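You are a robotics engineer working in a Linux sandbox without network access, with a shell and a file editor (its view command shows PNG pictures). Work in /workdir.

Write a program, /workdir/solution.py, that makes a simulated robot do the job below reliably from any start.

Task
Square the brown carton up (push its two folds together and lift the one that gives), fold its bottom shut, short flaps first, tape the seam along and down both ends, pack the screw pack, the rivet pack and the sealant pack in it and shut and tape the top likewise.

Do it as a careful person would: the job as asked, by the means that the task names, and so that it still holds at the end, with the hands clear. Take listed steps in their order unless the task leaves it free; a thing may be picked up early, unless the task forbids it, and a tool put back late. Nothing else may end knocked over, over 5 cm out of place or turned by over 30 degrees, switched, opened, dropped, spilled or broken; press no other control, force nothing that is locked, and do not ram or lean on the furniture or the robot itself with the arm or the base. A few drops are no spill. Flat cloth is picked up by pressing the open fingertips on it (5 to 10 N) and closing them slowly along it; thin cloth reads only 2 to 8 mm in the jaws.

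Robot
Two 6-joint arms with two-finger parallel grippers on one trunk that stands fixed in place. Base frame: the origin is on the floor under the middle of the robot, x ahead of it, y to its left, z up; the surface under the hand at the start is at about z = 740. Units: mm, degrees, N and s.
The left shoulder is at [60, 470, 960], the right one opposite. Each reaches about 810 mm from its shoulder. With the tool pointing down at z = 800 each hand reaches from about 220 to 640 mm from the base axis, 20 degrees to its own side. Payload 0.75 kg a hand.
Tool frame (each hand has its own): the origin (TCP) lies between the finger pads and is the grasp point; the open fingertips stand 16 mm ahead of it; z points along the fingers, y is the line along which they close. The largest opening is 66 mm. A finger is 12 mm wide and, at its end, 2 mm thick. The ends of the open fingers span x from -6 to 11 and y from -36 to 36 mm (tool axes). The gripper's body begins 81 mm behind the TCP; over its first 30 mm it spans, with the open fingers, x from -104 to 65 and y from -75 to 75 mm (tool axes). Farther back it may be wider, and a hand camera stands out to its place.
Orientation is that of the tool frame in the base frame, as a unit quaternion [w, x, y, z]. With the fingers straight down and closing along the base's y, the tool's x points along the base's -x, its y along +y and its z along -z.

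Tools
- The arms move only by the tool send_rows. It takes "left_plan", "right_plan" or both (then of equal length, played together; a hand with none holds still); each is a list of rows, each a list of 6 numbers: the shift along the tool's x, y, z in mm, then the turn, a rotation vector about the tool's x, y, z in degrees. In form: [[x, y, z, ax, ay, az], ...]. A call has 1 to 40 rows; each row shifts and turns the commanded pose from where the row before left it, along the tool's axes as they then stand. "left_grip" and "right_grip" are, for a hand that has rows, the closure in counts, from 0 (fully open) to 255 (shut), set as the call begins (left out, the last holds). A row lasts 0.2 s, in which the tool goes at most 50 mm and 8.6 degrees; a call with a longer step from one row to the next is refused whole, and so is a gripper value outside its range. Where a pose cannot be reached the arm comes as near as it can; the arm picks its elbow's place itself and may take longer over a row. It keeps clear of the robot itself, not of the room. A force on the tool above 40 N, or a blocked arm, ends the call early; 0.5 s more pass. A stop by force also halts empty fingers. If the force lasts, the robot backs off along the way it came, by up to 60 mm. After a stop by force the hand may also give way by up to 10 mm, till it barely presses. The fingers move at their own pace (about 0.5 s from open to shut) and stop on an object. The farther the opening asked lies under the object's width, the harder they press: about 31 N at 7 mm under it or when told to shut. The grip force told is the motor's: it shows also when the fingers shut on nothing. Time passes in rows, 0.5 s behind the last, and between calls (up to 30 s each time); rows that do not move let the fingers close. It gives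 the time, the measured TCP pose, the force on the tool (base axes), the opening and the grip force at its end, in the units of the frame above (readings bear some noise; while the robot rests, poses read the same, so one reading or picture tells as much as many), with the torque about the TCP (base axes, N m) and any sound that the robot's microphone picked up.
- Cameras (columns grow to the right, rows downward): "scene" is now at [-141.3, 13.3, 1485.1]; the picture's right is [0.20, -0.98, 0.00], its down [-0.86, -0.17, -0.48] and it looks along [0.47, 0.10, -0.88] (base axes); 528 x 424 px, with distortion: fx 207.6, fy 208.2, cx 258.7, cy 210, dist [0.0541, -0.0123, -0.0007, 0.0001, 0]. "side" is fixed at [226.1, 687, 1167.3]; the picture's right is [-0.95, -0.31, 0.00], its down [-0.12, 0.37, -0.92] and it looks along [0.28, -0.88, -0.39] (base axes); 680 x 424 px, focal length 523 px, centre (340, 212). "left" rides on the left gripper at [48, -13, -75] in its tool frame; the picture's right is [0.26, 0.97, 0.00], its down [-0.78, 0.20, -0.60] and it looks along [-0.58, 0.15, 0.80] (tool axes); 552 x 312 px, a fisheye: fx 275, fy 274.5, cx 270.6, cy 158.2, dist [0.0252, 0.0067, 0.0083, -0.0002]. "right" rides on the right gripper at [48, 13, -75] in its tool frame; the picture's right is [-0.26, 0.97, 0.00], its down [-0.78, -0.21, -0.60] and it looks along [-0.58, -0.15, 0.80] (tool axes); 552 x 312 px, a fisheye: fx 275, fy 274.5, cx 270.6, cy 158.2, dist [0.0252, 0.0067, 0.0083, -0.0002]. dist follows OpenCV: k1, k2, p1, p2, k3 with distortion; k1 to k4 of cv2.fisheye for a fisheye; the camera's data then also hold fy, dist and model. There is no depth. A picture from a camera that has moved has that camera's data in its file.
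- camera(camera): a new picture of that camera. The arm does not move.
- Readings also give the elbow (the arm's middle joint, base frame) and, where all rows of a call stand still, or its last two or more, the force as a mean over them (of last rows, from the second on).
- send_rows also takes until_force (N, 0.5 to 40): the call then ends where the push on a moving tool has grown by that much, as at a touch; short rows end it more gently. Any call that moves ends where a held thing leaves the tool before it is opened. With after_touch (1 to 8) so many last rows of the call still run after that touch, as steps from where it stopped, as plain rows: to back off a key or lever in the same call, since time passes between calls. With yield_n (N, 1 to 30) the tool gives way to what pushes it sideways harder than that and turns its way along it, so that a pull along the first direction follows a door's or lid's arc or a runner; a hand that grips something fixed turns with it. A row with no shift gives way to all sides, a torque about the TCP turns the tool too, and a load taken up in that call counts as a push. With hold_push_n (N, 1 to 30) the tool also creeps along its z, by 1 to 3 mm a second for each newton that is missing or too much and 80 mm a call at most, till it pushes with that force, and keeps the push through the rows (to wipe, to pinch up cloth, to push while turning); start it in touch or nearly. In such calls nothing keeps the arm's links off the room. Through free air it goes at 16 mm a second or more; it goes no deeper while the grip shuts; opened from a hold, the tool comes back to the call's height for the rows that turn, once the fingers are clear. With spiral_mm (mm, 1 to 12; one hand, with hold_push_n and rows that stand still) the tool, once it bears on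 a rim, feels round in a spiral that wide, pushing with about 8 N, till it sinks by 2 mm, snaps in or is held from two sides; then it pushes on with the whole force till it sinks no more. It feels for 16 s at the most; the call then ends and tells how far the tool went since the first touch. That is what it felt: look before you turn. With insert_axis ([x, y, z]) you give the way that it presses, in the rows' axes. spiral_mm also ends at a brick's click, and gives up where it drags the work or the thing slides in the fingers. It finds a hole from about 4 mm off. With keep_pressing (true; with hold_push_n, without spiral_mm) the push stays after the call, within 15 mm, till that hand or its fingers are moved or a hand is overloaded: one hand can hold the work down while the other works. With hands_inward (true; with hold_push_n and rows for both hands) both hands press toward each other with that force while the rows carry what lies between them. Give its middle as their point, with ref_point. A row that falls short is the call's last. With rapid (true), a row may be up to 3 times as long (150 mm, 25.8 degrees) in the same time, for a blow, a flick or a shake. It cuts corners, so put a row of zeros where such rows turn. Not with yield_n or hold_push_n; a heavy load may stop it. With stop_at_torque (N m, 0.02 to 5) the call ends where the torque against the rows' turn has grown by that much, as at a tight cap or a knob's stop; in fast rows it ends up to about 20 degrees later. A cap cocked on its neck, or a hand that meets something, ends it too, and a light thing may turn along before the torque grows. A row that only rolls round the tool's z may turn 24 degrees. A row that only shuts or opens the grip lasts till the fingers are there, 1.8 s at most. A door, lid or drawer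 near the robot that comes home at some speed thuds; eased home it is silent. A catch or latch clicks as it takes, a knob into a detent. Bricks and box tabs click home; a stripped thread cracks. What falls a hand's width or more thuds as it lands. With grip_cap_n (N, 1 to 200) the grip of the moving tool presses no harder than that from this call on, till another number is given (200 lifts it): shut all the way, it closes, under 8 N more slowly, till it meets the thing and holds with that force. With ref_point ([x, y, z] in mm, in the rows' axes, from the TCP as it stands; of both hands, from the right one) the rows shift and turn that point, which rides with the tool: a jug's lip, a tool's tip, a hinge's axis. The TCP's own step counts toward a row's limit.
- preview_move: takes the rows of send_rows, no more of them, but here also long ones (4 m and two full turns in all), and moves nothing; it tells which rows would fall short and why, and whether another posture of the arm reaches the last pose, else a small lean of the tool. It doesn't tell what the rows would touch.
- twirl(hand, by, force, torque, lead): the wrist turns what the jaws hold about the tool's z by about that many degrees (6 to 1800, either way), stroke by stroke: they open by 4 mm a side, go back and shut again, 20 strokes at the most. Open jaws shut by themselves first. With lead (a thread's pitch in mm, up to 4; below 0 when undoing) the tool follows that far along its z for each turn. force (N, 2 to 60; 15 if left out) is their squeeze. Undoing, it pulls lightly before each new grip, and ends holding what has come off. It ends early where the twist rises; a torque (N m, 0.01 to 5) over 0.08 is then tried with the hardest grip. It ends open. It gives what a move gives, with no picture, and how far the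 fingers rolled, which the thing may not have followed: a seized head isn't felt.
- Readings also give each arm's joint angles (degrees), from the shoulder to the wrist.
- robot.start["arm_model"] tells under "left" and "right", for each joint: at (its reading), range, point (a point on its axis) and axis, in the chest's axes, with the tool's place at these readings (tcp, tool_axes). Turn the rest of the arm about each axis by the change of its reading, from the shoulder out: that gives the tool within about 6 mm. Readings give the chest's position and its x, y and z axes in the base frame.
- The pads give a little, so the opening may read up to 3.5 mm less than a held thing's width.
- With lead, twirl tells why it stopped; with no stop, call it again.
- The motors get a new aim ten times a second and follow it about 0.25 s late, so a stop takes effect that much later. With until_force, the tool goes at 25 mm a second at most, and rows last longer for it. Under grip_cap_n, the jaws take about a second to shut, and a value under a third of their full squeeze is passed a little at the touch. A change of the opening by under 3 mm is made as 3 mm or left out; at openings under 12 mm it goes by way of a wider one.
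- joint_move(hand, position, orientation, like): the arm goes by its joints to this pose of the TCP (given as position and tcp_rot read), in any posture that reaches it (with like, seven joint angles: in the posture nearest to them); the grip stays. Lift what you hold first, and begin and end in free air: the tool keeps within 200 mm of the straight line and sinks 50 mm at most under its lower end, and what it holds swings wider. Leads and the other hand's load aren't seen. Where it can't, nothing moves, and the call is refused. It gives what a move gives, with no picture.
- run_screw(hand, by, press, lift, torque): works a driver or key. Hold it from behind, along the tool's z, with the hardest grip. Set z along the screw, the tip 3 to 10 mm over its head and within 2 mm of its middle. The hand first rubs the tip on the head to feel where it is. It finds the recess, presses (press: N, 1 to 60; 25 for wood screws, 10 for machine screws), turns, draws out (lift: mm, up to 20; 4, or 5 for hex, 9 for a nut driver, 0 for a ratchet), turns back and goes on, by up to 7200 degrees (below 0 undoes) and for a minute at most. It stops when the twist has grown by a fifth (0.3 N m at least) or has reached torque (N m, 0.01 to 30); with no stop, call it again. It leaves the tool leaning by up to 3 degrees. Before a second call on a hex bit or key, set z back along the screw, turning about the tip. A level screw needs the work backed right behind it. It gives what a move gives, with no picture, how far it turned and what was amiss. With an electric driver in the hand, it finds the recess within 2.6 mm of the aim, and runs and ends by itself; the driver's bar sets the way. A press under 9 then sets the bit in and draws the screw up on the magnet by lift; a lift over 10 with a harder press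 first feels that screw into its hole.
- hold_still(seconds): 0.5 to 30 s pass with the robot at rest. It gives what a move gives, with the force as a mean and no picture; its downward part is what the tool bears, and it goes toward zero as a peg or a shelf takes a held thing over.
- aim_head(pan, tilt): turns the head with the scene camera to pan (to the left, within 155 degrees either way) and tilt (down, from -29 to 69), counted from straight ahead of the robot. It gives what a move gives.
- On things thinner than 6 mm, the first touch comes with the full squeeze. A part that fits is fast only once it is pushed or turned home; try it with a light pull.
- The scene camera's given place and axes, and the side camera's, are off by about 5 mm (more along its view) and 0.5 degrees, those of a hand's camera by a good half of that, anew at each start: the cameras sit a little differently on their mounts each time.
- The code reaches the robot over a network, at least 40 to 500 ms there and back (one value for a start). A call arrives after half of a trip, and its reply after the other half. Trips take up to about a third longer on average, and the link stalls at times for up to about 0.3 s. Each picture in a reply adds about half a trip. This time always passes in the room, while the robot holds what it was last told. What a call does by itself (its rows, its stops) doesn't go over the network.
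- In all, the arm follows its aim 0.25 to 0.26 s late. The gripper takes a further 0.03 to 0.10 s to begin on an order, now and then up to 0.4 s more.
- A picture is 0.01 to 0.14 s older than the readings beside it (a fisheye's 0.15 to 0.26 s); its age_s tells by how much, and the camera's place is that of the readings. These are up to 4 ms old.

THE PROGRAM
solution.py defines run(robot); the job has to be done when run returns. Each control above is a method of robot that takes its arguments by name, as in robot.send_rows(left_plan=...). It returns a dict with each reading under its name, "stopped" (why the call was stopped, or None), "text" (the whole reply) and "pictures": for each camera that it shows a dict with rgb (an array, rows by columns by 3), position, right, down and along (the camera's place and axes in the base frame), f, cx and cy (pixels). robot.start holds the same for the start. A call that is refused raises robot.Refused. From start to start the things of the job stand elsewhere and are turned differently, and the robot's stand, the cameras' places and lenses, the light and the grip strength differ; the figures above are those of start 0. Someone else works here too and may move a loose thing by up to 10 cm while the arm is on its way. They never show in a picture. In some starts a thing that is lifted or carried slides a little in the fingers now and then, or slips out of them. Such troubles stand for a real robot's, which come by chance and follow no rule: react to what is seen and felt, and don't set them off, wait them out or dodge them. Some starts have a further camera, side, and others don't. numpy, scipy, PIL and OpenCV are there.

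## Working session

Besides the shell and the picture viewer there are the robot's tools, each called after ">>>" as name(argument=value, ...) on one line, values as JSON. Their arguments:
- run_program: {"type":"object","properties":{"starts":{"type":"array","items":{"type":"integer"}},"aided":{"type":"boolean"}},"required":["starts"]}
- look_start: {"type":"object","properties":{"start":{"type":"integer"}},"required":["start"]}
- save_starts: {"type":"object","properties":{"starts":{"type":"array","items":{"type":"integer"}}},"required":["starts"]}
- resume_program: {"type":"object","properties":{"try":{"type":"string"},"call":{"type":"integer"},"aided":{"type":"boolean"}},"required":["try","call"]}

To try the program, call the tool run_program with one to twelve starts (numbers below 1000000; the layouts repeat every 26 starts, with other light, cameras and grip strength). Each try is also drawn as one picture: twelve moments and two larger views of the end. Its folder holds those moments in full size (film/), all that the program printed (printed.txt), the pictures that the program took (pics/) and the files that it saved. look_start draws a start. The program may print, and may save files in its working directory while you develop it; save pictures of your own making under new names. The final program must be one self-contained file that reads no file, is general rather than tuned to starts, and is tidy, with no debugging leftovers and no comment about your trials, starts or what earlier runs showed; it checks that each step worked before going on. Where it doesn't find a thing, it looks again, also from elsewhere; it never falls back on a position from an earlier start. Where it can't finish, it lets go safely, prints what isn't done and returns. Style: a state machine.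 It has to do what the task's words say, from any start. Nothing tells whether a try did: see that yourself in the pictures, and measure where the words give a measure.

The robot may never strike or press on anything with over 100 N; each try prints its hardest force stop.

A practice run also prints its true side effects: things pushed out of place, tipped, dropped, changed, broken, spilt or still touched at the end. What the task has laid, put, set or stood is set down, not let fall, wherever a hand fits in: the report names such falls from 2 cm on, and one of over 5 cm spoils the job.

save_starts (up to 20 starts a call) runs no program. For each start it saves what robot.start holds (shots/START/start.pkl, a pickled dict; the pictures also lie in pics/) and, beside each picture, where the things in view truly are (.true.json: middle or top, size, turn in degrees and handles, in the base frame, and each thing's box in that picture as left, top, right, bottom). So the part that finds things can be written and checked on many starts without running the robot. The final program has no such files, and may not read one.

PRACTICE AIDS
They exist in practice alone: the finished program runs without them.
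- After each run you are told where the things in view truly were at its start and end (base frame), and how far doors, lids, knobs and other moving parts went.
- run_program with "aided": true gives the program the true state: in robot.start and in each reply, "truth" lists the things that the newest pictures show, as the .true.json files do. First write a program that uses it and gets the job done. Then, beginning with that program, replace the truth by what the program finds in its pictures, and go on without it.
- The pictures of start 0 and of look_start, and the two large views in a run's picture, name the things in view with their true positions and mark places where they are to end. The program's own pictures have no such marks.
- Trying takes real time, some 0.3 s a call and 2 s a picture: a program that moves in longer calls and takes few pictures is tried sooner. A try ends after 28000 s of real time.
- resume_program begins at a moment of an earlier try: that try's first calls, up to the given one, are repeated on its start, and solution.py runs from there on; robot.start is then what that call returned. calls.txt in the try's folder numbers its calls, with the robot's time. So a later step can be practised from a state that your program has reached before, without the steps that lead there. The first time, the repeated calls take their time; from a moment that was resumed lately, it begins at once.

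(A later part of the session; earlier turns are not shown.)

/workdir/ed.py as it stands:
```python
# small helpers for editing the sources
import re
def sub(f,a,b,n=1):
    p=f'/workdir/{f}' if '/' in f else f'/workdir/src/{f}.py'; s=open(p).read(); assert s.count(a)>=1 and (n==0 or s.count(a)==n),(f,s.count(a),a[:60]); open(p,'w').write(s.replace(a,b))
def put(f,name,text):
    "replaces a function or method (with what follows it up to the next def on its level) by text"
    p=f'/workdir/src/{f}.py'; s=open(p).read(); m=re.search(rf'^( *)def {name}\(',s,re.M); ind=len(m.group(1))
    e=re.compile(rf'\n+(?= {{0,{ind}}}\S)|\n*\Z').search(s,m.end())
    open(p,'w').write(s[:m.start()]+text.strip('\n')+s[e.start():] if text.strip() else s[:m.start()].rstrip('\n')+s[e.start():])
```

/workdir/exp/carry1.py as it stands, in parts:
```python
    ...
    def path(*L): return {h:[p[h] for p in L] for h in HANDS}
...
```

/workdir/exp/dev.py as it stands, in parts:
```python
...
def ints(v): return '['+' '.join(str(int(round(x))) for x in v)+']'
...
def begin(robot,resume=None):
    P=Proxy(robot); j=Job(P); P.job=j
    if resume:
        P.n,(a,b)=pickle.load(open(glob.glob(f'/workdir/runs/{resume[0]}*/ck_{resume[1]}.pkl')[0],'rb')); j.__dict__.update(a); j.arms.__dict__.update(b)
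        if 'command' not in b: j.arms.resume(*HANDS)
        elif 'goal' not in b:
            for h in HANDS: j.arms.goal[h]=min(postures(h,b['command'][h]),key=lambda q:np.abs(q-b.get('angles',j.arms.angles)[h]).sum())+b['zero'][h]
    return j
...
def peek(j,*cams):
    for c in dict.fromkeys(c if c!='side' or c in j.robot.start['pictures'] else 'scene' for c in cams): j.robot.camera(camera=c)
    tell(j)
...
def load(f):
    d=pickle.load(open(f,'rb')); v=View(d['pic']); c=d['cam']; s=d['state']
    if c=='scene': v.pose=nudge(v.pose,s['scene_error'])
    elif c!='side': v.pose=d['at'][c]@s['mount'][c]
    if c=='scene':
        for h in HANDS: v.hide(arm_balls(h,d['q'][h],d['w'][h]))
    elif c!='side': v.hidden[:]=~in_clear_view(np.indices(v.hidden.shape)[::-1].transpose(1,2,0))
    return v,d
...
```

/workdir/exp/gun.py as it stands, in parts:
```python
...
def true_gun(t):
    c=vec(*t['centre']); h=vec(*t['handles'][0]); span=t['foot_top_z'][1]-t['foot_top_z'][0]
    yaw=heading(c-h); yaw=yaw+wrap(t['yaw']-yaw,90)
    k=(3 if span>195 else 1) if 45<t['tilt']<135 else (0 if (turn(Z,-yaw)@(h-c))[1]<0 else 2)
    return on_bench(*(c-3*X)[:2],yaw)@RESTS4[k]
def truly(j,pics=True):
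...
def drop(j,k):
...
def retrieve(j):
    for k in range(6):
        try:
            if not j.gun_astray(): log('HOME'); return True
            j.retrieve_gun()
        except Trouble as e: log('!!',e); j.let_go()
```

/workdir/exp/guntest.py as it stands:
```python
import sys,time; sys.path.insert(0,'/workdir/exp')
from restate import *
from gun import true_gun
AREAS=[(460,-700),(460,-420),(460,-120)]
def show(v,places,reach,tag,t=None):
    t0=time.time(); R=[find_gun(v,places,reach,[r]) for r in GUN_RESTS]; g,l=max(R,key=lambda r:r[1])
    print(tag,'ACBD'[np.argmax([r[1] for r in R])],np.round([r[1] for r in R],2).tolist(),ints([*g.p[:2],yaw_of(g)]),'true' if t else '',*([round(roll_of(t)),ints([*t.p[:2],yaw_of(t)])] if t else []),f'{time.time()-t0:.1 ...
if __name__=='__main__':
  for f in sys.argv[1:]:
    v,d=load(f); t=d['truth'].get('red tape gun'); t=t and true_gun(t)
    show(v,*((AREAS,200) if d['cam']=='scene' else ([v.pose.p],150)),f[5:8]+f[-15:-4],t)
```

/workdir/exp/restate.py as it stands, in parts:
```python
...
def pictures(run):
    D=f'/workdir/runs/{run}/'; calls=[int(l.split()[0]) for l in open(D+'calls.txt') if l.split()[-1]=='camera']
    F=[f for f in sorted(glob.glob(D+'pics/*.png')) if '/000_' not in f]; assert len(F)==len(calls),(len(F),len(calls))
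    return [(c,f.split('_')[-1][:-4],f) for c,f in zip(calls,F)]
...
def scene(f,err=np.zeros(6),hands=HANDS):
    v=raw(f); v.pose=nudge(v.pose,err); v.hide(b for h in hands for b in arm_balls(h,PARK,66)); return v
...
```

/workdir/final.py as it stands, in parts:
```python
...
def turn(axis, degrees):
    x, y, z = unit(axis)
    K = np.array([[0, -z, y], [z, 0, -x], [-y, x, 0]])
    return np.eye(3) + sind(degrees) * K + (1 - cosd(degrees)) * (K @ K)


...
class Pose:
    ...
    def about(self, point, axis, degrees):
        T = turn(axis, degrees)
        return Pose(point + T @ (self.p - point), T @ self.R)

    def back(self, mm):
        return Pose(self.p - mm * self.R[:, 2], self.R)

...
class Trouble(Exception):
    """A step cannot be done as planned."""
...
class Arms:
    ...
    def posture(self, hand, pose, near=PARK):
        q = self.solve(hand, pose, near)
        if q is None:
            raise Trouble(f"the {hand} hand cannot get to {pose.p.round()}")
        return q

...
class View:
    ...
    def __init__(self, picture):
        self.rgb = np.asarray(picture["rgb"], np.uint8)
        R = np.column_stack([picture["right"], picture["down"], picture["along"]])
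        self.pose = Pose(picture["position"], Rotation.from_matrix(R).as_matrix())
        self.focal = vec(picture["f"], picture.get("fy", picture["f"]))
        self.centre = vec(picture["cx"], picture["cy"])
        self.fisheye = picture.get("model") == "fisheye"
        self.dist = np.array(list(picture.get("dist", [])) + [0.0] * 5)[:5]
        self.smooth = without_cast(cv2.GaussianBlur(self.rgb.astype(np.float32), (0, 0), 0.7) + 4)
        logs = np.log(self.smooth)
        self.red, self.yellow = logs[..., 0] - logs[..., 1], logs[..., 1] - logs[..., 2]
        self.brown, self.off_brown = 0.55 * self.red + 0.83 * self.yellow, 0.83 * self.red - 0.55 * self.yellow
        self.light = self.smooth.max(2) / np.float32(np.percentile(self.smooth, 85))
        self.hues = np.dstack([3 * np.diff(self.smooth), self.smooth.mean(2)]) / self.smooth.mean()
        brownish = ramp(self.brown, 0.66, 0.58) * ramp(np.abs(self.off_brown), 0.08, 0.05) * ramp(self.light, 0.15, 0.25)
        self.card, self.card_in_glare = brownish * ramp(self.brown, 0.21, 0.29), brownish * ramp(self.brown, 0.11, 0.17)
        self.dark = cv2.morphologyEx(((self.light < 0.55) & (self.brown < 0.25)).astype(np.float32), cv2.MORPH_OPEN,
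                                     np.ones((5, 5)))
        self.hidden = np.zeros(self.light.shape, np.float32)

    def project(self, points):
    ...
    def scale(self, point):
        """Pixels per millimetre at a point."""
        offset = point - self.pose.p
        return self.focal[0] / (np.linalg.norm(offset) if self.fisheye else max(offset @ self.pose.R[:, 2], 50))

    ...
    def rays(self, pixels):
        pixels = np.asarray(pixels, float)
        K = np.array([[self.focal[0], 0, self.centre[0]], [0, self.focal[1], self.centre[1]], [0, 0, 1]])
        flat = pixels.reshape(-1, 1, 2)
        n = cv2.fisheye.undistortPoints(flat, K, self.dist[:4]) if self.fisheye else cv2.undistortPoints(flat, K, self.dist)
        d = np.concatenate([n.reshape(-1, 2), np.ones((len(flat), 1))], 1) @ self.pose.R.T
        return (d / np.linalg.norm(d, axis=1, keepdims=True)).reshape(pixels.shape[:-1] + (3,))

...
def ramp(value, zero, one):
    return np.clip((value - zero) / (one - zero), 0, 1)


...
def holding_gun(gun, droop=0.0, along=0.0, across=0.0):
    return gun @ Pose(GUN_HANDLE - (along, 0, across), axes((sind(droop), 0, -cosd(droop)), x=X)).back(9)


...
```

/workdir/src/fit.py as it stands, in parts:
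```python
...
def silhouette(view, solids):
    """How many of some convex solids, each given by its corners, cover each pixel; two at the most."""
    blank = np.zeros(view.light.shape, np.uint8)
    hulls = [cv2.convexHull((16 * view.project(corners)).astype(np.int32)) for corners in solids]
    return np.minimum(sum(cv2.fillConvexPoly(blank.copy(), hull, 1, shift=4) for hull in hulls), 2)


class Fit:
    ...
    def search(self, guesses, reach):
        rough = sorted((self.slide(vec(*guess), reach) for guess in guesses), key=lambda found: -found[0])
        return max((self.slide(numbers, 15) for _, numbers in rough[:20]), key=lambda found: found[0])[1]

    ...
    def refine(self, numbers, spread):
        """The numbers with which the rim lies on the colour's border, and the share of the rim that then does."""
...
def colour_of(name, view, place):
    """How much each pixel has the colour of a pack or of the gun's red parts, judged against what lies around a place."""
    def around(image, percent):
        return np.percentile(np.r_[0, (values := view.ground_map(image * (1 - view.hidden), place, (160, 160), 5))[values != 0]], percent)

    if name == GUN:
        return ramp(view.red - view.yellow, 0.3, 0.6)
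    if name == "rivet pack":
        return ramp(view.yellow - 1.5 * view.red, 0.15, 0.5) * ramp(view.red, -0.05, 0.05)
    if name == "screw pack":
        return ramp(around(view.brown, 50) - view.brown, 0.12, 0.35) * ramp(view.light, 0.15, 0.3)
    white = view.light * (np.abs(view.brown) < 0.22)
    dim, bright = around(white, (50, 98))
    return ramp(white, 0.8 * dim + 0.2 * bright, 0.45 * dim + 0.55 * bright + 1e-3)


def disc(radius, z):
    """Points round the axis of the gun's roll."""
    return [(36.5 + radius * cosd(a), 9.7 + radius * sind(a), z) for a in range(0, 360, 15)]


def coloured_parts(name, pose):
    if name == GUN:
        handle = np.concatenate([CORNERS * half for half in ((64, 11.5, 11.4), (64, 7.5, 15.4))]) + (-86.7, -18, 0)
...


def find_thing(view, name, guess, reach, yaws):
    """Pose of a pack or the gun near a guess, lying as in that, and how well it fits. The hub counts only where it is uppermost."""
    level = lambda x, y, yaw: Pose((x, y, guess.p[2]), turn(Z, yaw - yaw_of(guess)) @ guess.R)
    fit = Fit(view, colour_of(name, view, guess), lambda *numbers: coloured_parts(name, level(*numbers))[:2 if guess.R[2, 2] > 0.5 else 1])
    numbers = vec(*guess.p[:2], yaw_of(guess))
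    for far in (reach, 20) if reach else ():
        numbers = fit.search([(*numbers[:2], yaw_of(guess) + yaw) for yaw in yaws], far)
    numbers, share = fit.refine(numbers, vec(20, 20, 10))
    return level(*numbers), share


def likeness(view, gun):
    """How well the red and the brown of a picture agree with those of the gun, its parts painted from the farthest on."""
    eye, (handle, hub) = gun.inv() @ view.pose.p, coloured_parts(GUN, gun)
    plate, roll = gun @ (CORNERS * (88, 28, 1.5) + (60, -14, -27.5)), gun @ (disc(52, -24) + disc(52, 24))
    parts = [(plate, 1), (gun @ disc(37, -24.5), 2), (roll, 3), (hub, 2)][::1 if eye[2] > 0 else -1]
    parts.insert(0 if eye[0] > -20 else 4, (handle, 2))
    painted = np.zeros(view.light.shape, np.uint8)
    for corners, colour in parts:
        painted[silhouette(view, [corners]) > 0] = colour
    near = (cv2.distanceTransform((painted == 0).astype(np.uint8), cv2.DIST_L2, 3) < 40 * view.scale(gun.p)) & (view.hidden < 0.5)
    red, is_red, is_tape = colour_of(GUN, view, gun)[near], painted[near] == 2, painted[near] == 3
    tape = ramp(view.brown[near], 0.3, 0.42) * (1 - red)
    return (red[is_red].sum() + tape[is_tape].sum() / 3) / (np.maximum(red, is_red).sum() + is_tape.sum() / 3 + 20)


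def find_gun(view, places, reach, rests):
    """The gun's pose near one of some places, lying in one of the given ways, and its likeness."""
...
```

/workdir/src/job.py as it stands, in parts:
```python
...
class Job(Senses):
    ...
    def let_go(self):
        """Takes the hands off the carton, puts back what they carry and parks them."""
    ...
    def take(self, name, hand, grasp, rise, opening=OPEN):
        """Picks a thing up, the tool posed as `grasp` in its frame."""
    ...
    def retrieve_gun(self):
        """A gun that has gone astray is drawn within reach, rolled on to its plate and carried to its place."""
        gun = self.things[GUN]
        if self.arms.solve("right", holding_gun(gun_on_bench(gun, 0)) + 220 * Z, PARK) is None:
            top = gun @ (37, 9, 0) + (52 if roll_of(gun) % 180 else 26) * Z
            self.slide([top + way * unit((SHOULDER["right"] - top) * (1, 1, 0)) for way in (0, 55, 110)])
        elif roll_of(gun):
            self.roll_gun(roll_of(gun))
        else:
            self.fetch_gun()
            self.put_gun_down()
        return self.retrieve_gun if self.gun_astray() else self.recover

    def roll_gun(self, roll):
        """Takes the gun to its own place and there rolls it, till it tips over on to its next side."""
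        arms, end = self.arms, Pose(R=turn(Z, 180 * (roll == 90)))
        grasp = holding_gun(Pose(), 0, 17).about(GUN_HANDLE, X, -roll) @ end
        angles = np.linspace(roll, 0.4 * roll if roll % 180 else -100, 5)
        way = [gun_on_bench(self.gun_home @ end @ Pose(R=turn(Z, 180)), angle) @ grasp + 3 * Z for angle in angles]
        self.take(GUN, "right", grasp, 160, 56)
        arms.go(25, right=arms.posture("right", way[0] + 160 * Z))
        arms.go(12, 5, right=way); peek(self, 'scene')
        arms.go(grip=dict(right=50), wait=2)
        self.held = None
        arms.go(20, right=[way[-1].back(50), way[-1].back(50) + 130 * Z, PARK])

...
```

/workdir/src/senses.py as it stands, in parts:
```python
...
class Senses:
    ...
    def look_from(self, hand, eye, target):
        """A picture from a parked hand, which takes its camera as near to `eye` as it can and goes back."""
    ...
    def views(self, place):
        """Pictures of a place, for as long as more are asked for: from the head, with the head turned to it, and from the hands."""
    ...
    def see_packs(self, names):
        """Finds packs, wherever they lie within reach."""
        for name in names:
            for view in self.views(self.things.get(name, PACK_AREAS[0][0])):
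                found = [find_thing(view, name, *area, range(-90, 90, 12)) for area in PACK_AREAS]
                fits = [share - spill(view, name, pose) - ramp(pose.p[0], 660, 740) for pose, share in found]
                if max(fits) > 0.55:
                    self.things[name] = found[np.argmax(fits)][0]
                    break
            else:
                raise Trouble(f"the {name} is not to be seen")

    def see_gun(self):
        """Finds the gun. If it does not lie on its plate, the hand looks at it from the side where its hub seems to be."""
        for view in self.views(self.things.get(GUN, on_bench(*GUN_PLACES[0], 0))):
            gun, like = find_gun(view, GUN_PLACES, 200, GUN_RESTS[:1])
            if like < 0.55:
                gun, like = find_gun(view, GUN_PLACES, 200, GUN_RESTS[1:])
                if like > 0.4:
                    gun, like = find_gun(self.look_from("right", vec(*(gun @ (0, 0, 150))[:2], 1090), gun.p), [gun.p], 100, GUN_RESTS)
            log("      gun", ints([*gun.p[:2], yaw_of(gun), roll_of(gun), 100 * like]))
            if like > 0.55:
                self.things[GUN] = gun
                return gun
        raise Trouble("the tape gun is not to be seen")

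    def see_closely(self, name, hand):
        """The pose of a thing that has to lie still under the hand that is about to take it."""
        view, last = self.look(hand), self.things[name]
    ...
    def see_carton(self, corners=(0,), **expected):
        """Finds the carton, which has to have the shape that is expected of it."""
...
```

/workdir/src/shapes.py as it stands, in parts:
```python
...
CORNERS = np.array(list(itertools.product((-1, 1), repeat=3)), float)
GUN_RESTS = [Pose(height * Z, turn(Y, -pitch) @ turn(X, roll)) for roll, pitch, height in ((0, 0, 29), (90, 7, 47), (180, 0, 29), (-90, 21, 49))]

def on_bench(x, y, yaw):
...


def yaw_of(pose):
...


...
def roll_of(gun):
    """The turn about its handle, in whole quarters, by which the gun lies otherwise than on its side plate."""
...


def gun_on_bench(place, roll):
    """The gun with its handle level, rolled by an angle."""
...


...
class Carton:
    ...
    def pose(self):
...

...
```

```bash
cd /workdir && cat > gl.sh <<'X'
#!/bin/bash
sed 's/ *\[carton[^]]*\]//; s/ [a-zK][a-z]f\?=[-0-9]*//g' runs/$1*/log.txt | tr -s ' ' | grep -av "^ truth@[0-9]*: *$\|checkpoint\|seat\|droop" | uniq | cut -c1-150
X
chmod +x gl.sh; ./gl.sh 120
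```

```text
 gun [499 -581 104 -90 84]
 close tap [500 -582 789 103] err [1 -2 0] moved [0 -1] fit 0.8 0.76
 close tap [500 -581 789 103] err [1 -1 0] moved [0 0] fit 0.75 0.76
 truth@244: [gun 479 -615 798 y-165 t37]
 gun [465 -588 -175 0 73]
 truth@247: [gun 472 -589 769 y-173 t0]
 gun [465 -589 -175 0 73]
 truth@248: [gun 472 -589 769 y-173 t0]
 gun [468 -589 -175 0 75]
 truth@249: [gun 472 -589 769 y-173 t0]
 close tap [470 -589 769 -174] err [1 0 -1] moved [2 -1] fit 0.94 0.93
 close tap [469 -589 769 -174] err [0 0 -1] moved [-1 0] fit 0.93 0.93
 truth@267: [gun 482 -619 770 y13 t1]
 gun [477 -618 13 0 74]
 truth@270: [gun 482 -619 769 y13 t0]
 gun [477 -619 12 0 75]
 truth@271: [gun 482 -619 769 y13 t0]
HOME
 truth@272: [gun 482 -619 769 y13 t0]
 carton [392 -154] y-72 c90 moved [-31 0 3] fit 0.95 err [3 0 0 0]
DROP 2
 close tap [480 -619 769 13] err [1 0 0] moved [3 0] fit 0.92 0.92
 close tap [480 -619 769 13] err [1 0 0] moved [0 0] fit 0.88 0.88
#291 t588 R[549 -513 1077] e[0 0 0] a1 F[0 0 -3] w31 heard: thud
 gun [509 -776 -58 -180 37]
 gun [542 -787 -56 -90 40]
 gun [472 -634 115 -180 74]
 close tap [480 -646 769 117] err [15 -28 0] moved [8 -12] fit 0.32 0.43
 close tap [480 -646 769 117] err [15 -28 0] moved [0 0] fit 0.48 0.48
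!! the tape gun is no longer where it was
 gun [593 -845 6 -90 25]
 gun [550 -943 -102 -90 11]
 gun [473 -634 115 -180 76]
 close tap [480 -646 769 117] err [15 -28 0] moved [7 -12] fit 0.42 0.43
 close tap [480 -646 769 117] err [15 -28 0] moved [0 0] fit 0.49 0.48
!! the tape gun is no longer where it was
 gun [529 -854 -77 -90 37]
 gun [585 -918 -102 -90 24]
 gun [454 -630 119 90 80]
 close tap [455 -629 787 117] err [-10 -11 0] moved [1 1] fit 0.51 0.0
 close tap [456 -630 787 117] err [-9 -12 0] moved [0 -1] fit 0.51 0.23
 truth@377: [gun 485 -641 807 y9 t127]
 gun [581 -722 12 -180 17]
 gun [576 -720 11 -180 17]
 gun [570 -712 11 -180 20]
 gun [433 -677 10 -180 56]
 gun [565 -706 9 -180 18]
 gun [563 -697 10 -180 24]
 gun [557 -691 8 -180 26]
 gun [443 -651 7 -180 64]
 close tap [443 -651 769 7] err [-12 -8 0] moved [0 0] fit 0.08 0.08
!! the tape gun is no longer where it was
 gun [457 -639 6 -180 64]
 close tap [464 -634 769 5] err [14 -2 -1] moved [7 6] fit 0.6 0.6
 close tap [464 -632 769 5] err [14 0 0] moved [1 2] fit 0.4 0.05
#456 t977 R[410 -631 808] e[0 0 0] a0 F[-2 2 4] w56 stopped in row 3 (right hand): passed its limit at 40 N 
!! an arm was stopped on its way
 gun [460 -631 4 -180 64]
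 close tap [467 -625 769 4] err [14 -2 0] moved [7 6] fit 0.6 0.6
 close tap [467 -625 769 3] err [14 -3 -1] moved [0 0] fit 0.53 0.45
#475 t1014 R[413 -620 808] e[0 0 0] a0 F[-2 1 3] w56 stopped in row 3 (right hand): passed its limit at 41 N 
!! an arm was stopped on its way
```

```bash
cd /workdir && python3 - <<'X'
import sys; sys.path.insert(0,'/workdir/exp')
from restate import *
last=None
for f in sorted(glob.glob('runs/120*/p[0-9]*.pkl')):
    d=pickle.load(open(f,'rb')); t=d['truth'].get('red tape gun'); n=int(f.split('/p')[-1][:3])
    s=t and (t['centre'],t['yaw'],t['tilt'],t['foot_top_z'],t['handles'])
    if n>290: print(f.split('/')[-1][:-4],s if s and s!=last else '',end='\n' if s and s!=last else ' '); last=s or last
X
```

```text
p295_scene ([468.0, -618.0, 767.0], 117.0, 176, [727.0, 808.0], [[495.0, -709.0, 761.0]])
p297_scene  p301_left  p305_right  p310_right  p313_right  p317_scene  p320_right  p323_scene  p327_right  p331_left  p335_right  p340_right  p343_right  p347_scene  p349_scene  p353_right  p357_left  p361_right  p366_right  p369_right  p377_scene ([485.0, -641.0, 807.0], 9.0, 127, [734.0, 881.0], [[390.0, -645.0, 797.0]])
p380_scene  p383_right ([483.0, -688.0, 767.0], 14.0, 176, [727.0, 807.0], [[388.0, -693.0, 761.0]])
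p386_scene  p390_right ([480.0, -683.0, 767.0], 13.0, 176, [728.0, 807.0], [[385.0, -687.0, 761.0]])
p394_left  p398_right ([475.0, -675.0, 767.0], 12.0, 176, [728.0, 807.0], [[380.0, -677.0, 761.0]])
p402_right ([474.0, -673.0, 767.0], 11.0, 176, [727.0, 807.0], [[379.0, -674.0, 761.0]])
p406_right ([472.0, -670.0, 767.0], 11.0, 176, [728.0, 807.0], [[377.0, -671.0, 761.0]])
p408_scene  p411_right ([470.0, -666.0, 767.0], 10.0, 176, [727.0, 807.0], [[375.0, -666.0, 761.0]])
p414_scene  p418_right ([467.0, -659.0, 767.0], 10.0, 175, [726.0, 809.0], [[372.0, -658.0, 761.0]])
p422_left  p426_right ([463.0, -652.0, 767.0], 8.0, 174, [725.0, 810.0], [[368.0, -648.0, 761.0]])
p430_right ([461.0, -651.0, 767.0], 8.0, 176, [728.0, 807.0], [[367.0, -647.0, 761.0]])
p434_right ([460.0, -648.0, 767.0], 8.0, 176, [728.0, 807.0], [[365.0, -643.0, 761.0]])
p439_right ([458.0, -643.0, 767.0], 7.0, 175, [726.0, 809.0], [[363.0, -637.0, 761.0]])
p443_scene  p446_right ([455.0, -638.0, 767.0], 6.0, 176, [728.0, 807.0], [[360.0, -631.0, 761.0]])
p451_right ([453.0, -632.0, 768.0], 6.0, 174, [725.0, 810.0], [[359.0, -624.0, 761.0]])
p454_right ([453.0, -632.0, 767.0], 5.0, 175, [726.0, 809.0], [[358.0, -623.0, 761.0]])
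p462_scene ([459.0, -629.0, 768.0], 5.0, 174, [725.0, 810.0], [[364.0, -620.0, 761.0]])
p465_right ([458.0, -629.0, 767.0], 5.0, 176, [728.0, 807.0], [[363.0, -619.0, 761.0]])
p470_right ([456.0, -623.0, 768.0], 4.0, 174, [725.0, 810.0], [[362.0, -612.0, 761.0]])
p473_right ([456.0, -622.0, 767.0], 4.0, 175, [725.0, 809.0], [[361.0, -611.0, 761.0]])
```

```bash
cd /workdir && cat > /tmp/a.py <<'X'
import sys; sys.path.insert(0,'/workdir/exp')
from restate import *
ims=[]; t=None
for n in ('295_scene','305_right','310_right','361_right','380_scene','383_right','451_right','454_right'):
    v,d=load(f'runs/120_start262/p{n}.pkl'); t=d['truth'].get('red tape gun') or t
    if n=='380_scene': t=dict(centre=(483,-688,767),yaw=14)
    g=Pose(vec(*t['centre'])-3*X,turn(Z,t['yaw'])@turn(Y,-4)@turn(X,180))
    im=v.rgb[:,:,::-1].copy(); s=1; o=np.zeros(2)
    if 'scene' in n: c=v.project(g.p).astype(int); o=c-(69,39); s=4; im=cv2.resize(im[o[1]:o[1]+78,o[0]:o[0]+138],None,fx=4,fy=4,interpolation=cv2.INTER_CUBIC)
    for P,col in ((coloured_parts(GUN,g)[0],(0,255,0)),(g@(CORNERS*(88,28,1.5)+(60,-14,-27.5)),(255,0,0)),(g@disc(37,-24.5),(0,255,255))):
        cv2.polylines(im,[cv2.convexHull(((v.project(P)-o+0.5)*s).astype(np.int32))],True,col,1)
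    cv2.putText(im,n+f' {likeness(v,g):.2f}',(5,20),0,0.6,(255,255,0),2); ims.append(im)
cv2.imwrite('v/a.png',np.vstack([np.hstack(ims[i:i+2]) for i in range(0,8,2)]))
X
python3 /tmp/a.py
```

```text
(no output)
```

View /workdir/v/a.png

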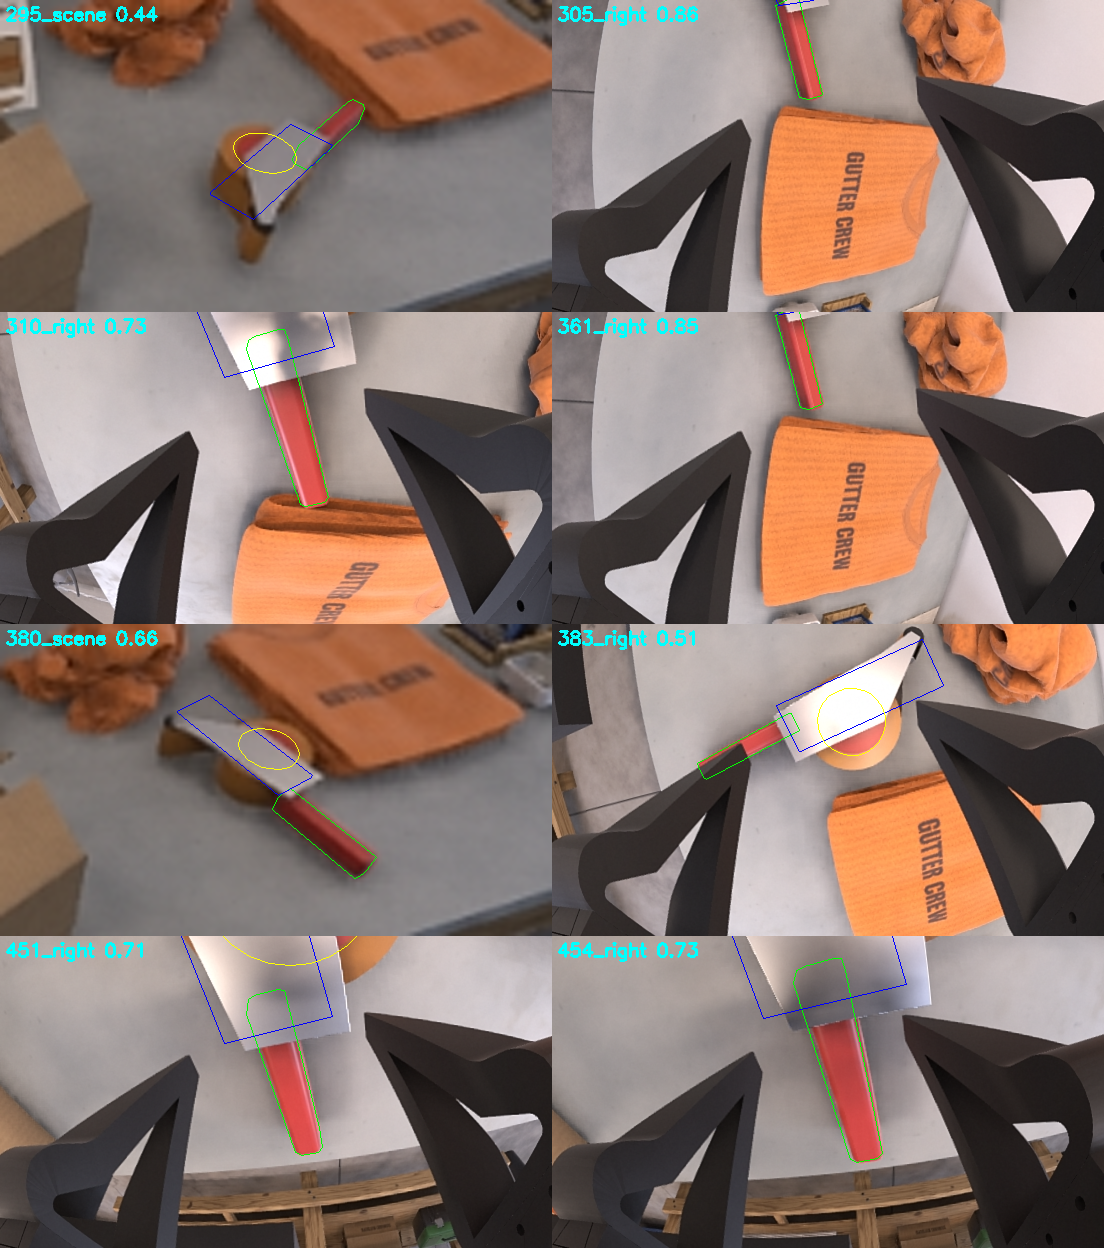

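```bash
cd /workdir && python3 - <<'X'
import sys; sys.path.insert(0,'/workdir/exp')
from restate import *
for n,px in (('383_right',[(223,94),(244,137),(332,98),(366,12),(356,7),(300,48)]),('451_right',[(246,113),(351,95)])):
    v,d=load(f'runs/120_start262/p{n}.pkl'); t=d['truth']['red tape gun']
    g=Pose(vec(*t['centre'])-3*X,turn(Z,t['yaw'])@turn(Y,-4)@turn(X,180)); e=g.inv()@v.pose.p; r=v.rays(np.array(px,float))@g.R
    print(n,(e+r*((-29-e[2])/r[:,2])[:,None]).round()[:,:2].tolist())
X
python3 - <<'X'
from ed import *
sub('shapes','(180, 0, 29)','(180, 4, 27)')
put('fit','likeness','''
def likeness(view, gun):
    """How well the red and the brown of a picture agree with those of the gun, its parts painted from the farthest on."""
    eye, (handle, hub) = gun.inv() @ view.pose.p, coloured_parts(GUN, gun)
    plate = gun @ [(x, y, -28) for x, y in ((-33, -31), (-33, 22), (70, 24), (146, -46), (138, -56))]
    parts = [(plate, 1), (gun @ disc(37, -24.5), 2), (gun @ (disc(52, -24) + disc(52, 24)), 3), (hub, 2)][::1 if eye[2] > 0 else -1]
    parts.insert(0 if eye[0] > -20 or eye[2] < -20 else 4, (handle, 2))
    painted = np.zeros(view.light.shape, np.uint8)
    for corners, colour in parts:
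        painted[silhouette(view, [corners]) > 0] = colour
    side = 1 + int(80 * view.scale(gun.p))
    near = (cv2.dilate(painted, np.ones((side, side))) > 0) & (view.hidden < 0.5)
    red, is_red, is_tape = view.scarlet[near], painted[near] == 2, painted[near] == 3
    tape = ramp(view.brown[near], 0.3, 0.42) * (1 - red)
    return red[is_red].sum() / (np.maximum(red, is_red).sum() + 5) * (0.6 + 0.4 * tape[is_tape].sum() / (is_tape.sum() + 5))
''')
sub('view','''        self.dark = ''','''        self.scarlet = ramp(self.red - self.yellow, 0.3, 0.6)
        self.dark = ''')
sub('fit','return ramp(view.red - view.yellow, 0.3, 0.6)','return view.scarlet')
put('fit','find_thing','''
def find_thing(view, name, guess, reach, yaws):
    """Pose of a pack or the gun near a guess, lying as in that, and how well it fits. A fallen gun hides much of its own outline."""
    level, fallen = lambda x, y, yaw: Pose((x, y, guess.p[2]), turn(Z, yaw - yaw_of(guess)) @ guess.R), roll_of(guess)
    fit = Fit(view, colour_of(name, view, guess), lambda *numbers: coloured_parts(name, level(*numbers))[:1 if fallen else 2])
    numbers = vec(*guess.p[:2], yaw_of(guess))
    for far in (reach, 20) if reach else ():
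        numbers = fit.search([(*numbers[:2], yaw_of(guess) + yaw) for yaw in yaws], far)
    if fallen:
        best = minimize(lambda n: -likeness(view, level(*n)), numbers, method="Nelder-Mead",
                        options=dict(initial_simplex=numbers + (12, 12, 5) * np.eye(4, 3), xatol=1, fatol=0.01))
        return level(*best.x), -best.fun
    numbers, share = fit.refine(numbers, vec(20, 20, 10))
    return level(*numbers), share
''')
sub('job','holding_gun(Pose(), 0, 17)','holding_gun(Pose(), 0, 20)')
sub('exp/gun.py',"RESTS4[k]","GUN_RESTS[k]")
sub('exp/gun.py',"else (0 if (turn(Z,-yaw)@(h-c))[1]<0 else 2)","else 2*(t['tilt']>90)")
X
python3 exp/guntest.py runs/117*/p{225,228,233,236,258,261}*.pkl runs/118*/p278*.pkl runs/119*/p270*.pkl runs/120*/p{295,305,361,380,383,390,443,446}*.pkl
```

```text
383_right [[-36.0, -30.0], [-36.0, 22.0], [68.0, 25.0], [145.0, -47.0], [137.0, -56.0], [60.0, -38.0]]
451_right [[-35.0, -32.0], [-39.0, 23.0]]
117/p225_scene D [0.17, 0.34, 0.29, 0.6] [496 -579 106] true -90 [499 -580 103] 4.2s
117/p228_right D [0.25, 0.77, 0.51, 0.79] [500 -582 103] true -90 [499 -580 103] 1.6s
117/p233_scene D [0.12, 0.19, 0.19, 0.39] [435 -597 125] true -90 [441 -596 122] 4.0s
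117/p236_right D [0.2, 0.77, 0.45, 0.78] [442 -596 122] true -90 [441 -596 122] 1.6s
117/p258_scene A [0.67, 0.6, 0.58, 0.37] [472 -588 -175] true 0 [474 -588 -173] 3.9s
117/p261_right A [0.9, 0.55, 0.55, 0.5] [474 -588 -174] true 0 [474 -588 -173] 1.6s
118/p278_scene A [0.74, 0.5, 0.48, 0.53] [584 -629 59]  4.0s
119/p270_scene B [0.31, 0.39, 0.68, 0.36] [415 -766 -135]  4.2s
120/p295_scene B [0.12, 0.26, 0.35, 0.27] [546 -837 -59] true -180 [465 -618 117] 4.3s
120/p305_right D [0.21, 0.5, 0.65, 0.7] [506 -788 -76] true -180 [465 -618 117] 1.5s
120/p361_right D [0.17, 0.5, 0.66, 0.72] [500 -791 -79] true -180 [465 -618 117] 1.5s
120/p380_scene B [0.3, 0.49, 0.66, 0.34] [486 -687 15]  4.0s
120/p383_right B [0.08, 0.09, 0.28, 0.18] [456 -711 -166] true -180 [480 -688 14] 1.7s
120/p390_right B [0.09, 0.17, 0.28, 0.17] [454 -708 -169] true -180 [477 -683 13] 1.8s
120/p443_scene B [0.29, 0.41, 0.63, 0.36] [455 -637 8]  4.2s
120/p446_right B [0.16, 0.42, 0.8, 0.41] [452 -638 6] true -180 [452 -638 6] 1.6s
```

```bash
cd /workdir && python3 - <<'X'
from ed import *
sub('fit','''    tape = ramp(view.brown[near], 0.3, 0.42) * (1 - red)
''','''    tape = ramp(view.brown[near], 0.3, 0.42) * ramp((view.yellow - 1.1 * view.red)[near], -0.04, 0.04)
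''')
sub('fit','(0.6 + 0.4 * tape','(0.5 + 0.5 * tape')
sub('fit','((-33, -31), (-33, 22), (70, 24), (146, -46), (138, -56))','((-36, -31), (-36, 22), (68, 25), (145, -47), (137, -56))')
put('fit','find_gun','''
def find_gun(views, places, reach, rests):
    """The gun's pose near one of some places in the first of some pictures, lying in one of the given ways, and its likeness in all."""
    guns = [find_thing(views[0], GUN, on_bench(*place[:2], yaw) @ rest, reach, range(-90, 90, 12))[0]
            for place, rest, yaw in itertools.product(places, rests, (0, 180))]
    return max(((gun, np.mean([likeness(view, gun) for view in views])) for gun in guns), key=lambda found: found[1])
''')
put('senses','see_gun','''
    def see_gun(self):
        """Finds the gun. If it does not lie on its plate, the hand takes a second look to tell how it does."""
        for view in self.views(self.things.get(GUN, on_bench(*GUN_PLACES[0], 0))):
            gun, like = find_gun([view], GUN_PLACES, 200, GUN_RESTS[:1])
            if like < 0.5:
                gun, like = find_gun([view], GUN_PLACES, 200, GUN_RESTS[1:])
                if like > 0.25:
                    handle = gun @ (-75, -18, 0)
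                    gun, like = find_gun([self.look_from("right", vec(*handle[:2], 1090), handle), view], [handle], 150, GUN_RESTS)
            log("      gun", ints([*gun.p[:2], yaw_of(gun), roll_of(gun), 100 * like]))
            if like > 0.45:
                self.things[GUN] = gun
                return gun
        raise Trouble("the tape gun is not to be seen")
''')
sub('exp/guntest.py','find_gun(v,','find_gun(v if isinstance(v,list) else [v],')
X
python3 exp/guntest.py runs/117*/p{225,233,258,261}*.pkl runs/118*/p278*.pkl runs/119*/p270*.pkl runs/120*/p{295,305,380,443}*.pkl; cat > /tmp/a.py <<'X'
import sys; sys.path.insert(0,'/workdir/exp')
from guntest import *
for r,a,b in ((117,228,225),(117,236,233),(120,305,295),(120,383,380),(120,446,443)):
    V=[load(glob.glob(f'runs/{r}*/p{n}*.pkl')[0]) for n in (a,b)]; show([v for v,d in V],[V[0][0].pose.p],150,f'{a}+{b}',true_gun(V[0][1]['truth']['red tape gun']))
for n in range(260,272):
    P=[p for p in pictures(f'114_start{n}') if p[1]=='scene']; print([round(find_gun([scene(P[k][2])],AREAS,200,GUN_RESTS[:1])[1],2).item() for k in (0,22)],end=' ')
X
python3 /tmp/a.py
```

```text
117/p225_scene D [0.14, 0.44, 0.27, 0.55] [496 -576 105] true -90 [499 -580 103] 5.2s
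117/p233_scene D [0.1, 0.16, 0.17, 0.36] [436 -594 124] true -90 [441 -596 122] 4.9s
117/p258_scene A [0.59, 0.36, 0.33, 0.22] [472 -588 -175] true 0 [474 -588 -173] 4.7s
117/p261_right A [0.88, 0.31, 0.37, 0.3] [474 -588 -174] true 0 [474 -588 -173] 1.9s
118/p278_scene A [0.64, 0.36, 0.39, 0.43] [584 -629 59]  4.9s
119/p270_scene B [0.23, 0.33, 0.65, 0.32] [415 -767 -134]  4.6s
120/p295_scene C [0.09, 0.22, 0.17, 0.16] [464 -620 112] true -180 [465 -618 117] 4.3s
120/p305_right D [0.17, 0.43, 0.64, 0.67] [499 -792 -79] true -180 [465 -618 117] 1.5s
120/p380_scene B [0.26, 0.35, 0.58, 0.28] [485 -686 15]  4.4s
120/p443_scene B [0.25, 0.31, 0.55, 0.29] [455 -637 8]  4.5s
228+225 D [0.15, 0.53, 0.31, 0.66] [501 -581 103] true -90 [499 -580 103] 1.8s
236+233 D [0.13, 0.54, 0.25, 0.54] [442 -596 122] true -90 [441 -596 122] 1.7s
305+295 D [0.1, 0.28, 0.4, 0.4] [499 -792 -79] true -180 [465 -618 117] 1.5s
383+380 D [0.08, 0.04, 0.08, 0.11] [564 -716 -12] true -180 [480 -688 14] 1.8s
446+443 B [0.15, 0.26, 0.65, 0.27] [452 -638 6] true -180 [452 -638 6] 1.8s
[0.69, 0.69] [0.71, 0.71] [0.63, 0.63] [0.65, 0.65] [0.57, 0.57] [0.64, 0.63] [0.64, 0.64] [0.7, 0.7] [0.67, 0.68] [0.64, 0.63] [0.67, 0.65] [0.61, 0.6] 
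```

```bash
cd /workdir && python3 - <<'X'
from ed import *
sub('senses','if like < 0.5:','if like < 0.43:')
sub('senses','if like > 0.25:','if like > 0.15:')
sub('senses','if like > 0.45:','if like > 0.42:')
X
cat > solution.py <<'X'
import sys; sys.path.insert(0,'/workdir/exp')
from gun import *
def run(robot):
    j=begin(robot,('114_start262',215)); j.arms.opening['right']=0; j.arms.opening['left']=66; j.robot.quiet=True; j.let_go()
    if not retrieve(j): return
    j.see_carton(upper=SPRUNG)
    for k in (2,3,0,1,4,5):
        log('DROP',k); drop(j,k)
        if not retrieve(j): return
X
```

```text
(no output)
```

>>> resume_program(try="114_start262", call=215, aided=true)

```text
start 262: the program ran to its end; ended at 744 s after 135 calls; force stops 0; side effects: parcel screws is still touched; parcel rivets is still touched; parcel sealant is still touched; picture: runs/121_start262/film.png
truly, at the start (base frame, mm): brown carton middle [519.0, -160.0, 742.0], turned -111.0 degrees; screw pack middle [329.0, 69.0, 760.0], turned 140.0 degrees; brown carton inside top [478.0, -144.0, 828.0], turned -111.0 degrees; rivet pack middle [476.0, 123.0, 758.0], turned -118.0 degrees; sealant pack middle [469.0, 36.0, 757.0], turned -80.0 degrees; brown carton back bottom flap middle [372.0, -286.0, 752.0], turned to 0.0 degrees (shut 90.0, open 0.0); brown carton front bottom flap middle [432.0, -127.0, 742.0], turned to 0.0 degrees (shut 90.0, open 0.0); brown carton left bottom flap middle [448.0, -96.0, 749.0], turned to 0.0 degrees (shut 90.0, open 0.0); brown carton right bottom flap middle [363.0, -320.0, 745.0], turned to -0.0 degrees (shut 90.0, open 0.0); brown carton back wall middle [460.0, -319.0, 752.0], turned to 178.0 degrees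 (shut 90.0, open 0.0); brown carton left wall middle [532.0, -127.0, 749.0], turned to 2.0 degrees (shut 90.0, open 0.0); brown carton back top flap middle [548.0, -352.0, 752.0], turned to 0.0 degrees (shut 90.0, open 0.0); brown carton front top flap middle [607.0, -193.0, 742.0], turned to 0.0 degrees (shut 90.0, open 0.0); brown carton left top flap middle [616.0, -159.0, 749.0], turned to 0.0 degrees (shut 90.0, open 0.0)
truly, at the end (base frame, mm): brown carton middle [311.0, -177.0, 876.0], turned -72.0 degrees; screw pack middle [81.0, -92.0, 853.0], turned 90.0 degrees; brown carton inside top [394.0, -150.0, 921.0], turned -72.0 degrees; rivet pack middle [85.0, 87.0, 851.0], turned -90.0 degrees; sealant pack middle [81.0, -3.0, 850.0], turned -90.0 degrees; brown carton right bottom flap middle [420.0, -227.0, 924.0], turned to 88.9 degrees (shut 90.0, open 0.0); brown carton right wall middle [432.0, -269.0, 876.0], turned to 87.9 degrees (shut 90.0, open 0.0); brown carton front bottom flap middle [344.0, -166.0, 953.0], turned to 53.0 degrees (shut 90.0, open 0.0); brown carton back bottom flap middle [445.0, -140.0, 953.0], turned to 52.9 degrees (shut 90.0, open 0.0); red tape gun middle [514.0, -601.0, 789.0], turned -170.0 degrees; brown carton right top flap middle [432.0, -269.0, 787.0], turned to 0.4 degrees (shut 90.0, open 0.0)
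truly, parts that move: brown carton back bottom flap turns from 90 (shut) to 0 (open) degrees: 0 at the start, 0 to 90.3 on the way, 52.9 at the end; brown carton front bottom flap turns from 90 (shut) to 0 (open) degrees: 0 at the start, 0 to 90.3 on the way, 53 at the end; brown carton left bottom flap turns from 90 (shut) to 0 (open) degrees: 0 at the start, 0 to 90 on the way, 88.9 at the end; brown carton right bottom flap turns from 90 (shut) to 0 (open) degrees: -0 at the start, -0 to 90 on the way, 88.9 at the end; brown carton back wall turns from 90 (shut) to 0 (open) degrees: 178 at the start, 92.1 to 178 on the way, 92.1 at the end; brown carton left wall turns from 90 (shut) to 0 (open) degrees: 2 at the start, 2 to 87.9 on the way, 87.9 at the end; brown carton back top flap turns from 90 (shut) to 0 (open) degrees: 0 at the start, 0 to 1.4 on the way, 0.7 at the end; brown carton front top flap turns from 90 (shut) to 0 (open) degrees: 0 at the start, 0 to 2 on the way, 1.4 at the end
```

```bash
cd /workdir && ./gl.sh 121 | sed -n '/DROP/,$p' | sed 's/truth@[0-9]*://; s/ moved.*fit//' | uniq | cut -c1-100
```

```text
DROP 2
 close tap [479 -621 769 12] err [1 -1 0] 0.9 0.89
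 close tap [480 -620 769 12] err [2 0 0] 0.89 0.88
#291 t592 R[551 -510 1080] e[1 3 3] a0 F[-2 -1 -3] w31 heard: thud
 gun [478 -577 121 -180 59]
 close tap [477 -578 767 119] err [2 0 0] 0.82 0.83
 close tap [479 -580 767 118] err [4 -1 -1] 0.44 0.44
  [gun 481 -623 807 y-166 t101]
 gun [510 -601 -171 -90 53]
 gun [508 -601 -171 -90 58]
!! the right hand cannot get to [ 576. -588. 952.]
 gun [511 -603 -169 -90 52]
!! the right hand cannot get to [ 577. -588. 952.]
 gun [510 -600 -171 -90 55]
!! the right hand cannot get to [ 577. -587. 952.]
 gun [511 -602 -169 -90 51]
!! the right hand cannot get to [ 578. -587. 952.]
 gun [510 -601 -170 -90 52]
!! the right hand cannot get to [ 577. -588. 952.]
```

```bash
cd /workdir && python3 - <<'X'
from ed import *
put('job','roll_gun','''
    def roll_gun(self, gun):
        """Takes the gun to its own place and there rolls it, till it tips over on to its next side."""
        arms, roll = self.arms, roll_of(gun)
        end = Pose(R=turn(Z, 180 * (roll == 90)))
        grasp = holding_gun(Pose(), 0, 20).about(GUN_HANDLE, X, -roll) @ end
        angles = np.linspace(roll, 0.4 * roll if roll % 180 else -100, 5)
        way = [gun_on_bench(self.gun_home @ end @ Pose(R=turn(Z, 180)), angle) @ grasp + 3 * Z for angle in angles]
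        self.take(GUN, "right", Pose(grasp.p, gun.R.T @ gun_on_bench(gun, roll).R @ grasp.R), 160, 56)
        arms.go(25, right=arms.posture("right", way[0] + 160 * Z))
        arms.go(12, 5, right=way); peek(self, 'scene')
        arms.go(grip=dict(right=50), wait=2)
        self.held = None
        arms.go(20, right=[way[-1].back(50), way[-1].back(50) + 130 * Z, PARK])
''')
sub('job','self.roll_gun(roll_of(gun))','self.roll_gun(gun)')
X
sed -i 's/for k in (2,3,0,1,4,5)/for k in (3,0,1,4,5,2)/' solution.py
```

```text
(no output)
```

>>> resume_program(try="114_start262", call=215, aided=true)

```text
start 262: the program ran to its end; ended at 1436 s after 433 calls; force stops 0; side effects: parcel screws is still touched; parcel rivets is still touched; parcel sealant is still touched; picture: runs/122_start262/film.png
truly, at the start (base frame, mm): brown carton middle [519.0, -160.0, 742.0], turned -111.0 degrees; screw pack middle [329.0, 69.0, 760.0], turned 140.0 degrees; brown carton inside top [478.0, -144.0, 828.0], turned -111.0 degrees; rivet pack middle [476.0, 123.0, 758.0], turned -118.0 degrees; sealant pack middle [469.0, 36.0, 757.0], turned -80.0 degrees; brown carton back bottom flap middle [372.0, -286.0, 752.0], turned to 0.0 degrees (shut 90.0, open 0.0); brown carton front bottom flap middle [432.0, -127.0, 742.0], turned to 0.0 degrees (shut 90.0, open 0.0); brown carton left bottom flap middle [448.0, -96.0, 749.0], turned to 0.0 degrees (shut 90.0, open 0.0); brown carton right bottom flap middle [363.0, -320.0, 745.0], turned to -0.0 degrees (shut 90.0, open 0.0); brown carton back wall middle [460.0, -319.0, 752.0], turned to 178.0 degrees (shut 90.0, open 0.0); brown carton left wall middle [532.0, -127.0, 749.0], turned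 to 2.0 degrees (shut 90.0, open 0.0); brown carton back top flap middle [548.0, -352.0, 752.0], turned to 0.0 degrees (shut 90.0, open 0.0); brown carton front top flap middle [607.0, -193.0, 742.0], turned to 0.0 degrees (shut 90.0, open 0.0); brown carton left top flap middle [616.0, -159.0, 749.0], turned to 0.0 degrees (shut 90.0, open 0.0)
truly, at the end (base frame, mm): brown carton middle [268.0, -254.0, 876.0], turned -59.0 degrees; screw pack middle [81.0, -92.0, 853.0], turned 90.0 degrees; brown carton inside top [343.0, -209.0, 921.0], turned -59.0 degrees; rivet pack middle [85.0, 87.0, 851.0], turned -90.0 degrees; sealant pack middle [81.0, -3.0, 850.0], turned -90.0 degrees; brown carton right bottom flap middle [386.0, -279.0, 924.0], turned to 88.9 degrees (shut 90.0, open 0.0); brown carton front bottom flap middle [298.0, -236.0, 953.0], turned to 53.0 degrees (shut 90.0, open 0.0); brown carton right wall middle [407.0, -317.0, 876.0], turned to 87.7 degrees (shut 90.0, open 0.0); brown carton back bottom flap middle [391.0, -188.0, 953.0], turned to 53.1 degrees (shut 90.0, open 0.0); red tape gun middle [421.0, -613.0, 827.0], turned -154.0 degrees; brown carton left bottom flap middle [303.0, -145.0, 924.0], turned to 88.9 degrees (shut 90.0, open 0.0); brown carton right top flap middle [406.0, -317.0, 787.0], turned to 0.4 degrees (shut 90.0, open 0.0); brown carton back wall middle [421.0, -171.0, 876.0], turned to 92.3 degrees (shut 90.0, open 0.0)
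truly, parts that move: brown carton back bottom flap turns from 90 (shut) to 0 (open) degrees: 0 at the start, 0 to 90.3 on the way, 53.1 at the end; brown carton front bottom flap turns from 90 (shut) to 0 (open) degrees: 0 at the start, 0 to 90.3 on the way, 53 at the end; brown carton left bottom flap turns from 90 (shut) to 0 (open) degrees: 0 at the start, 0 to 90 on the way, 88.9 at the end; brown carton right bottom flap turns from 90 (shut) to 0 (open) degrees: -0 at the start, -0 to 90 on the way, 88.9 at the end; brown carton back wall turns from 90 (shut) to 0 (open) degrees: 178 at the start, 92.1 to 178 on the way, 92.3 at the end; brown carton left wall turns from 90 (shut) to 0 (open) degrees: 2 at the start, 2 to 87.9 on the way, 87.7 at the end; brown carton back top flap turns from 90 (shut) to 0 (open) degrees: 0 at the start, 0 to 1.4 on the way, 0.4 at the end; brown carton front top flap turns from 90 (shut) to 0 (open) degrees: 0 at the start, 0 to 2 on the way, 1.2 at the end
```

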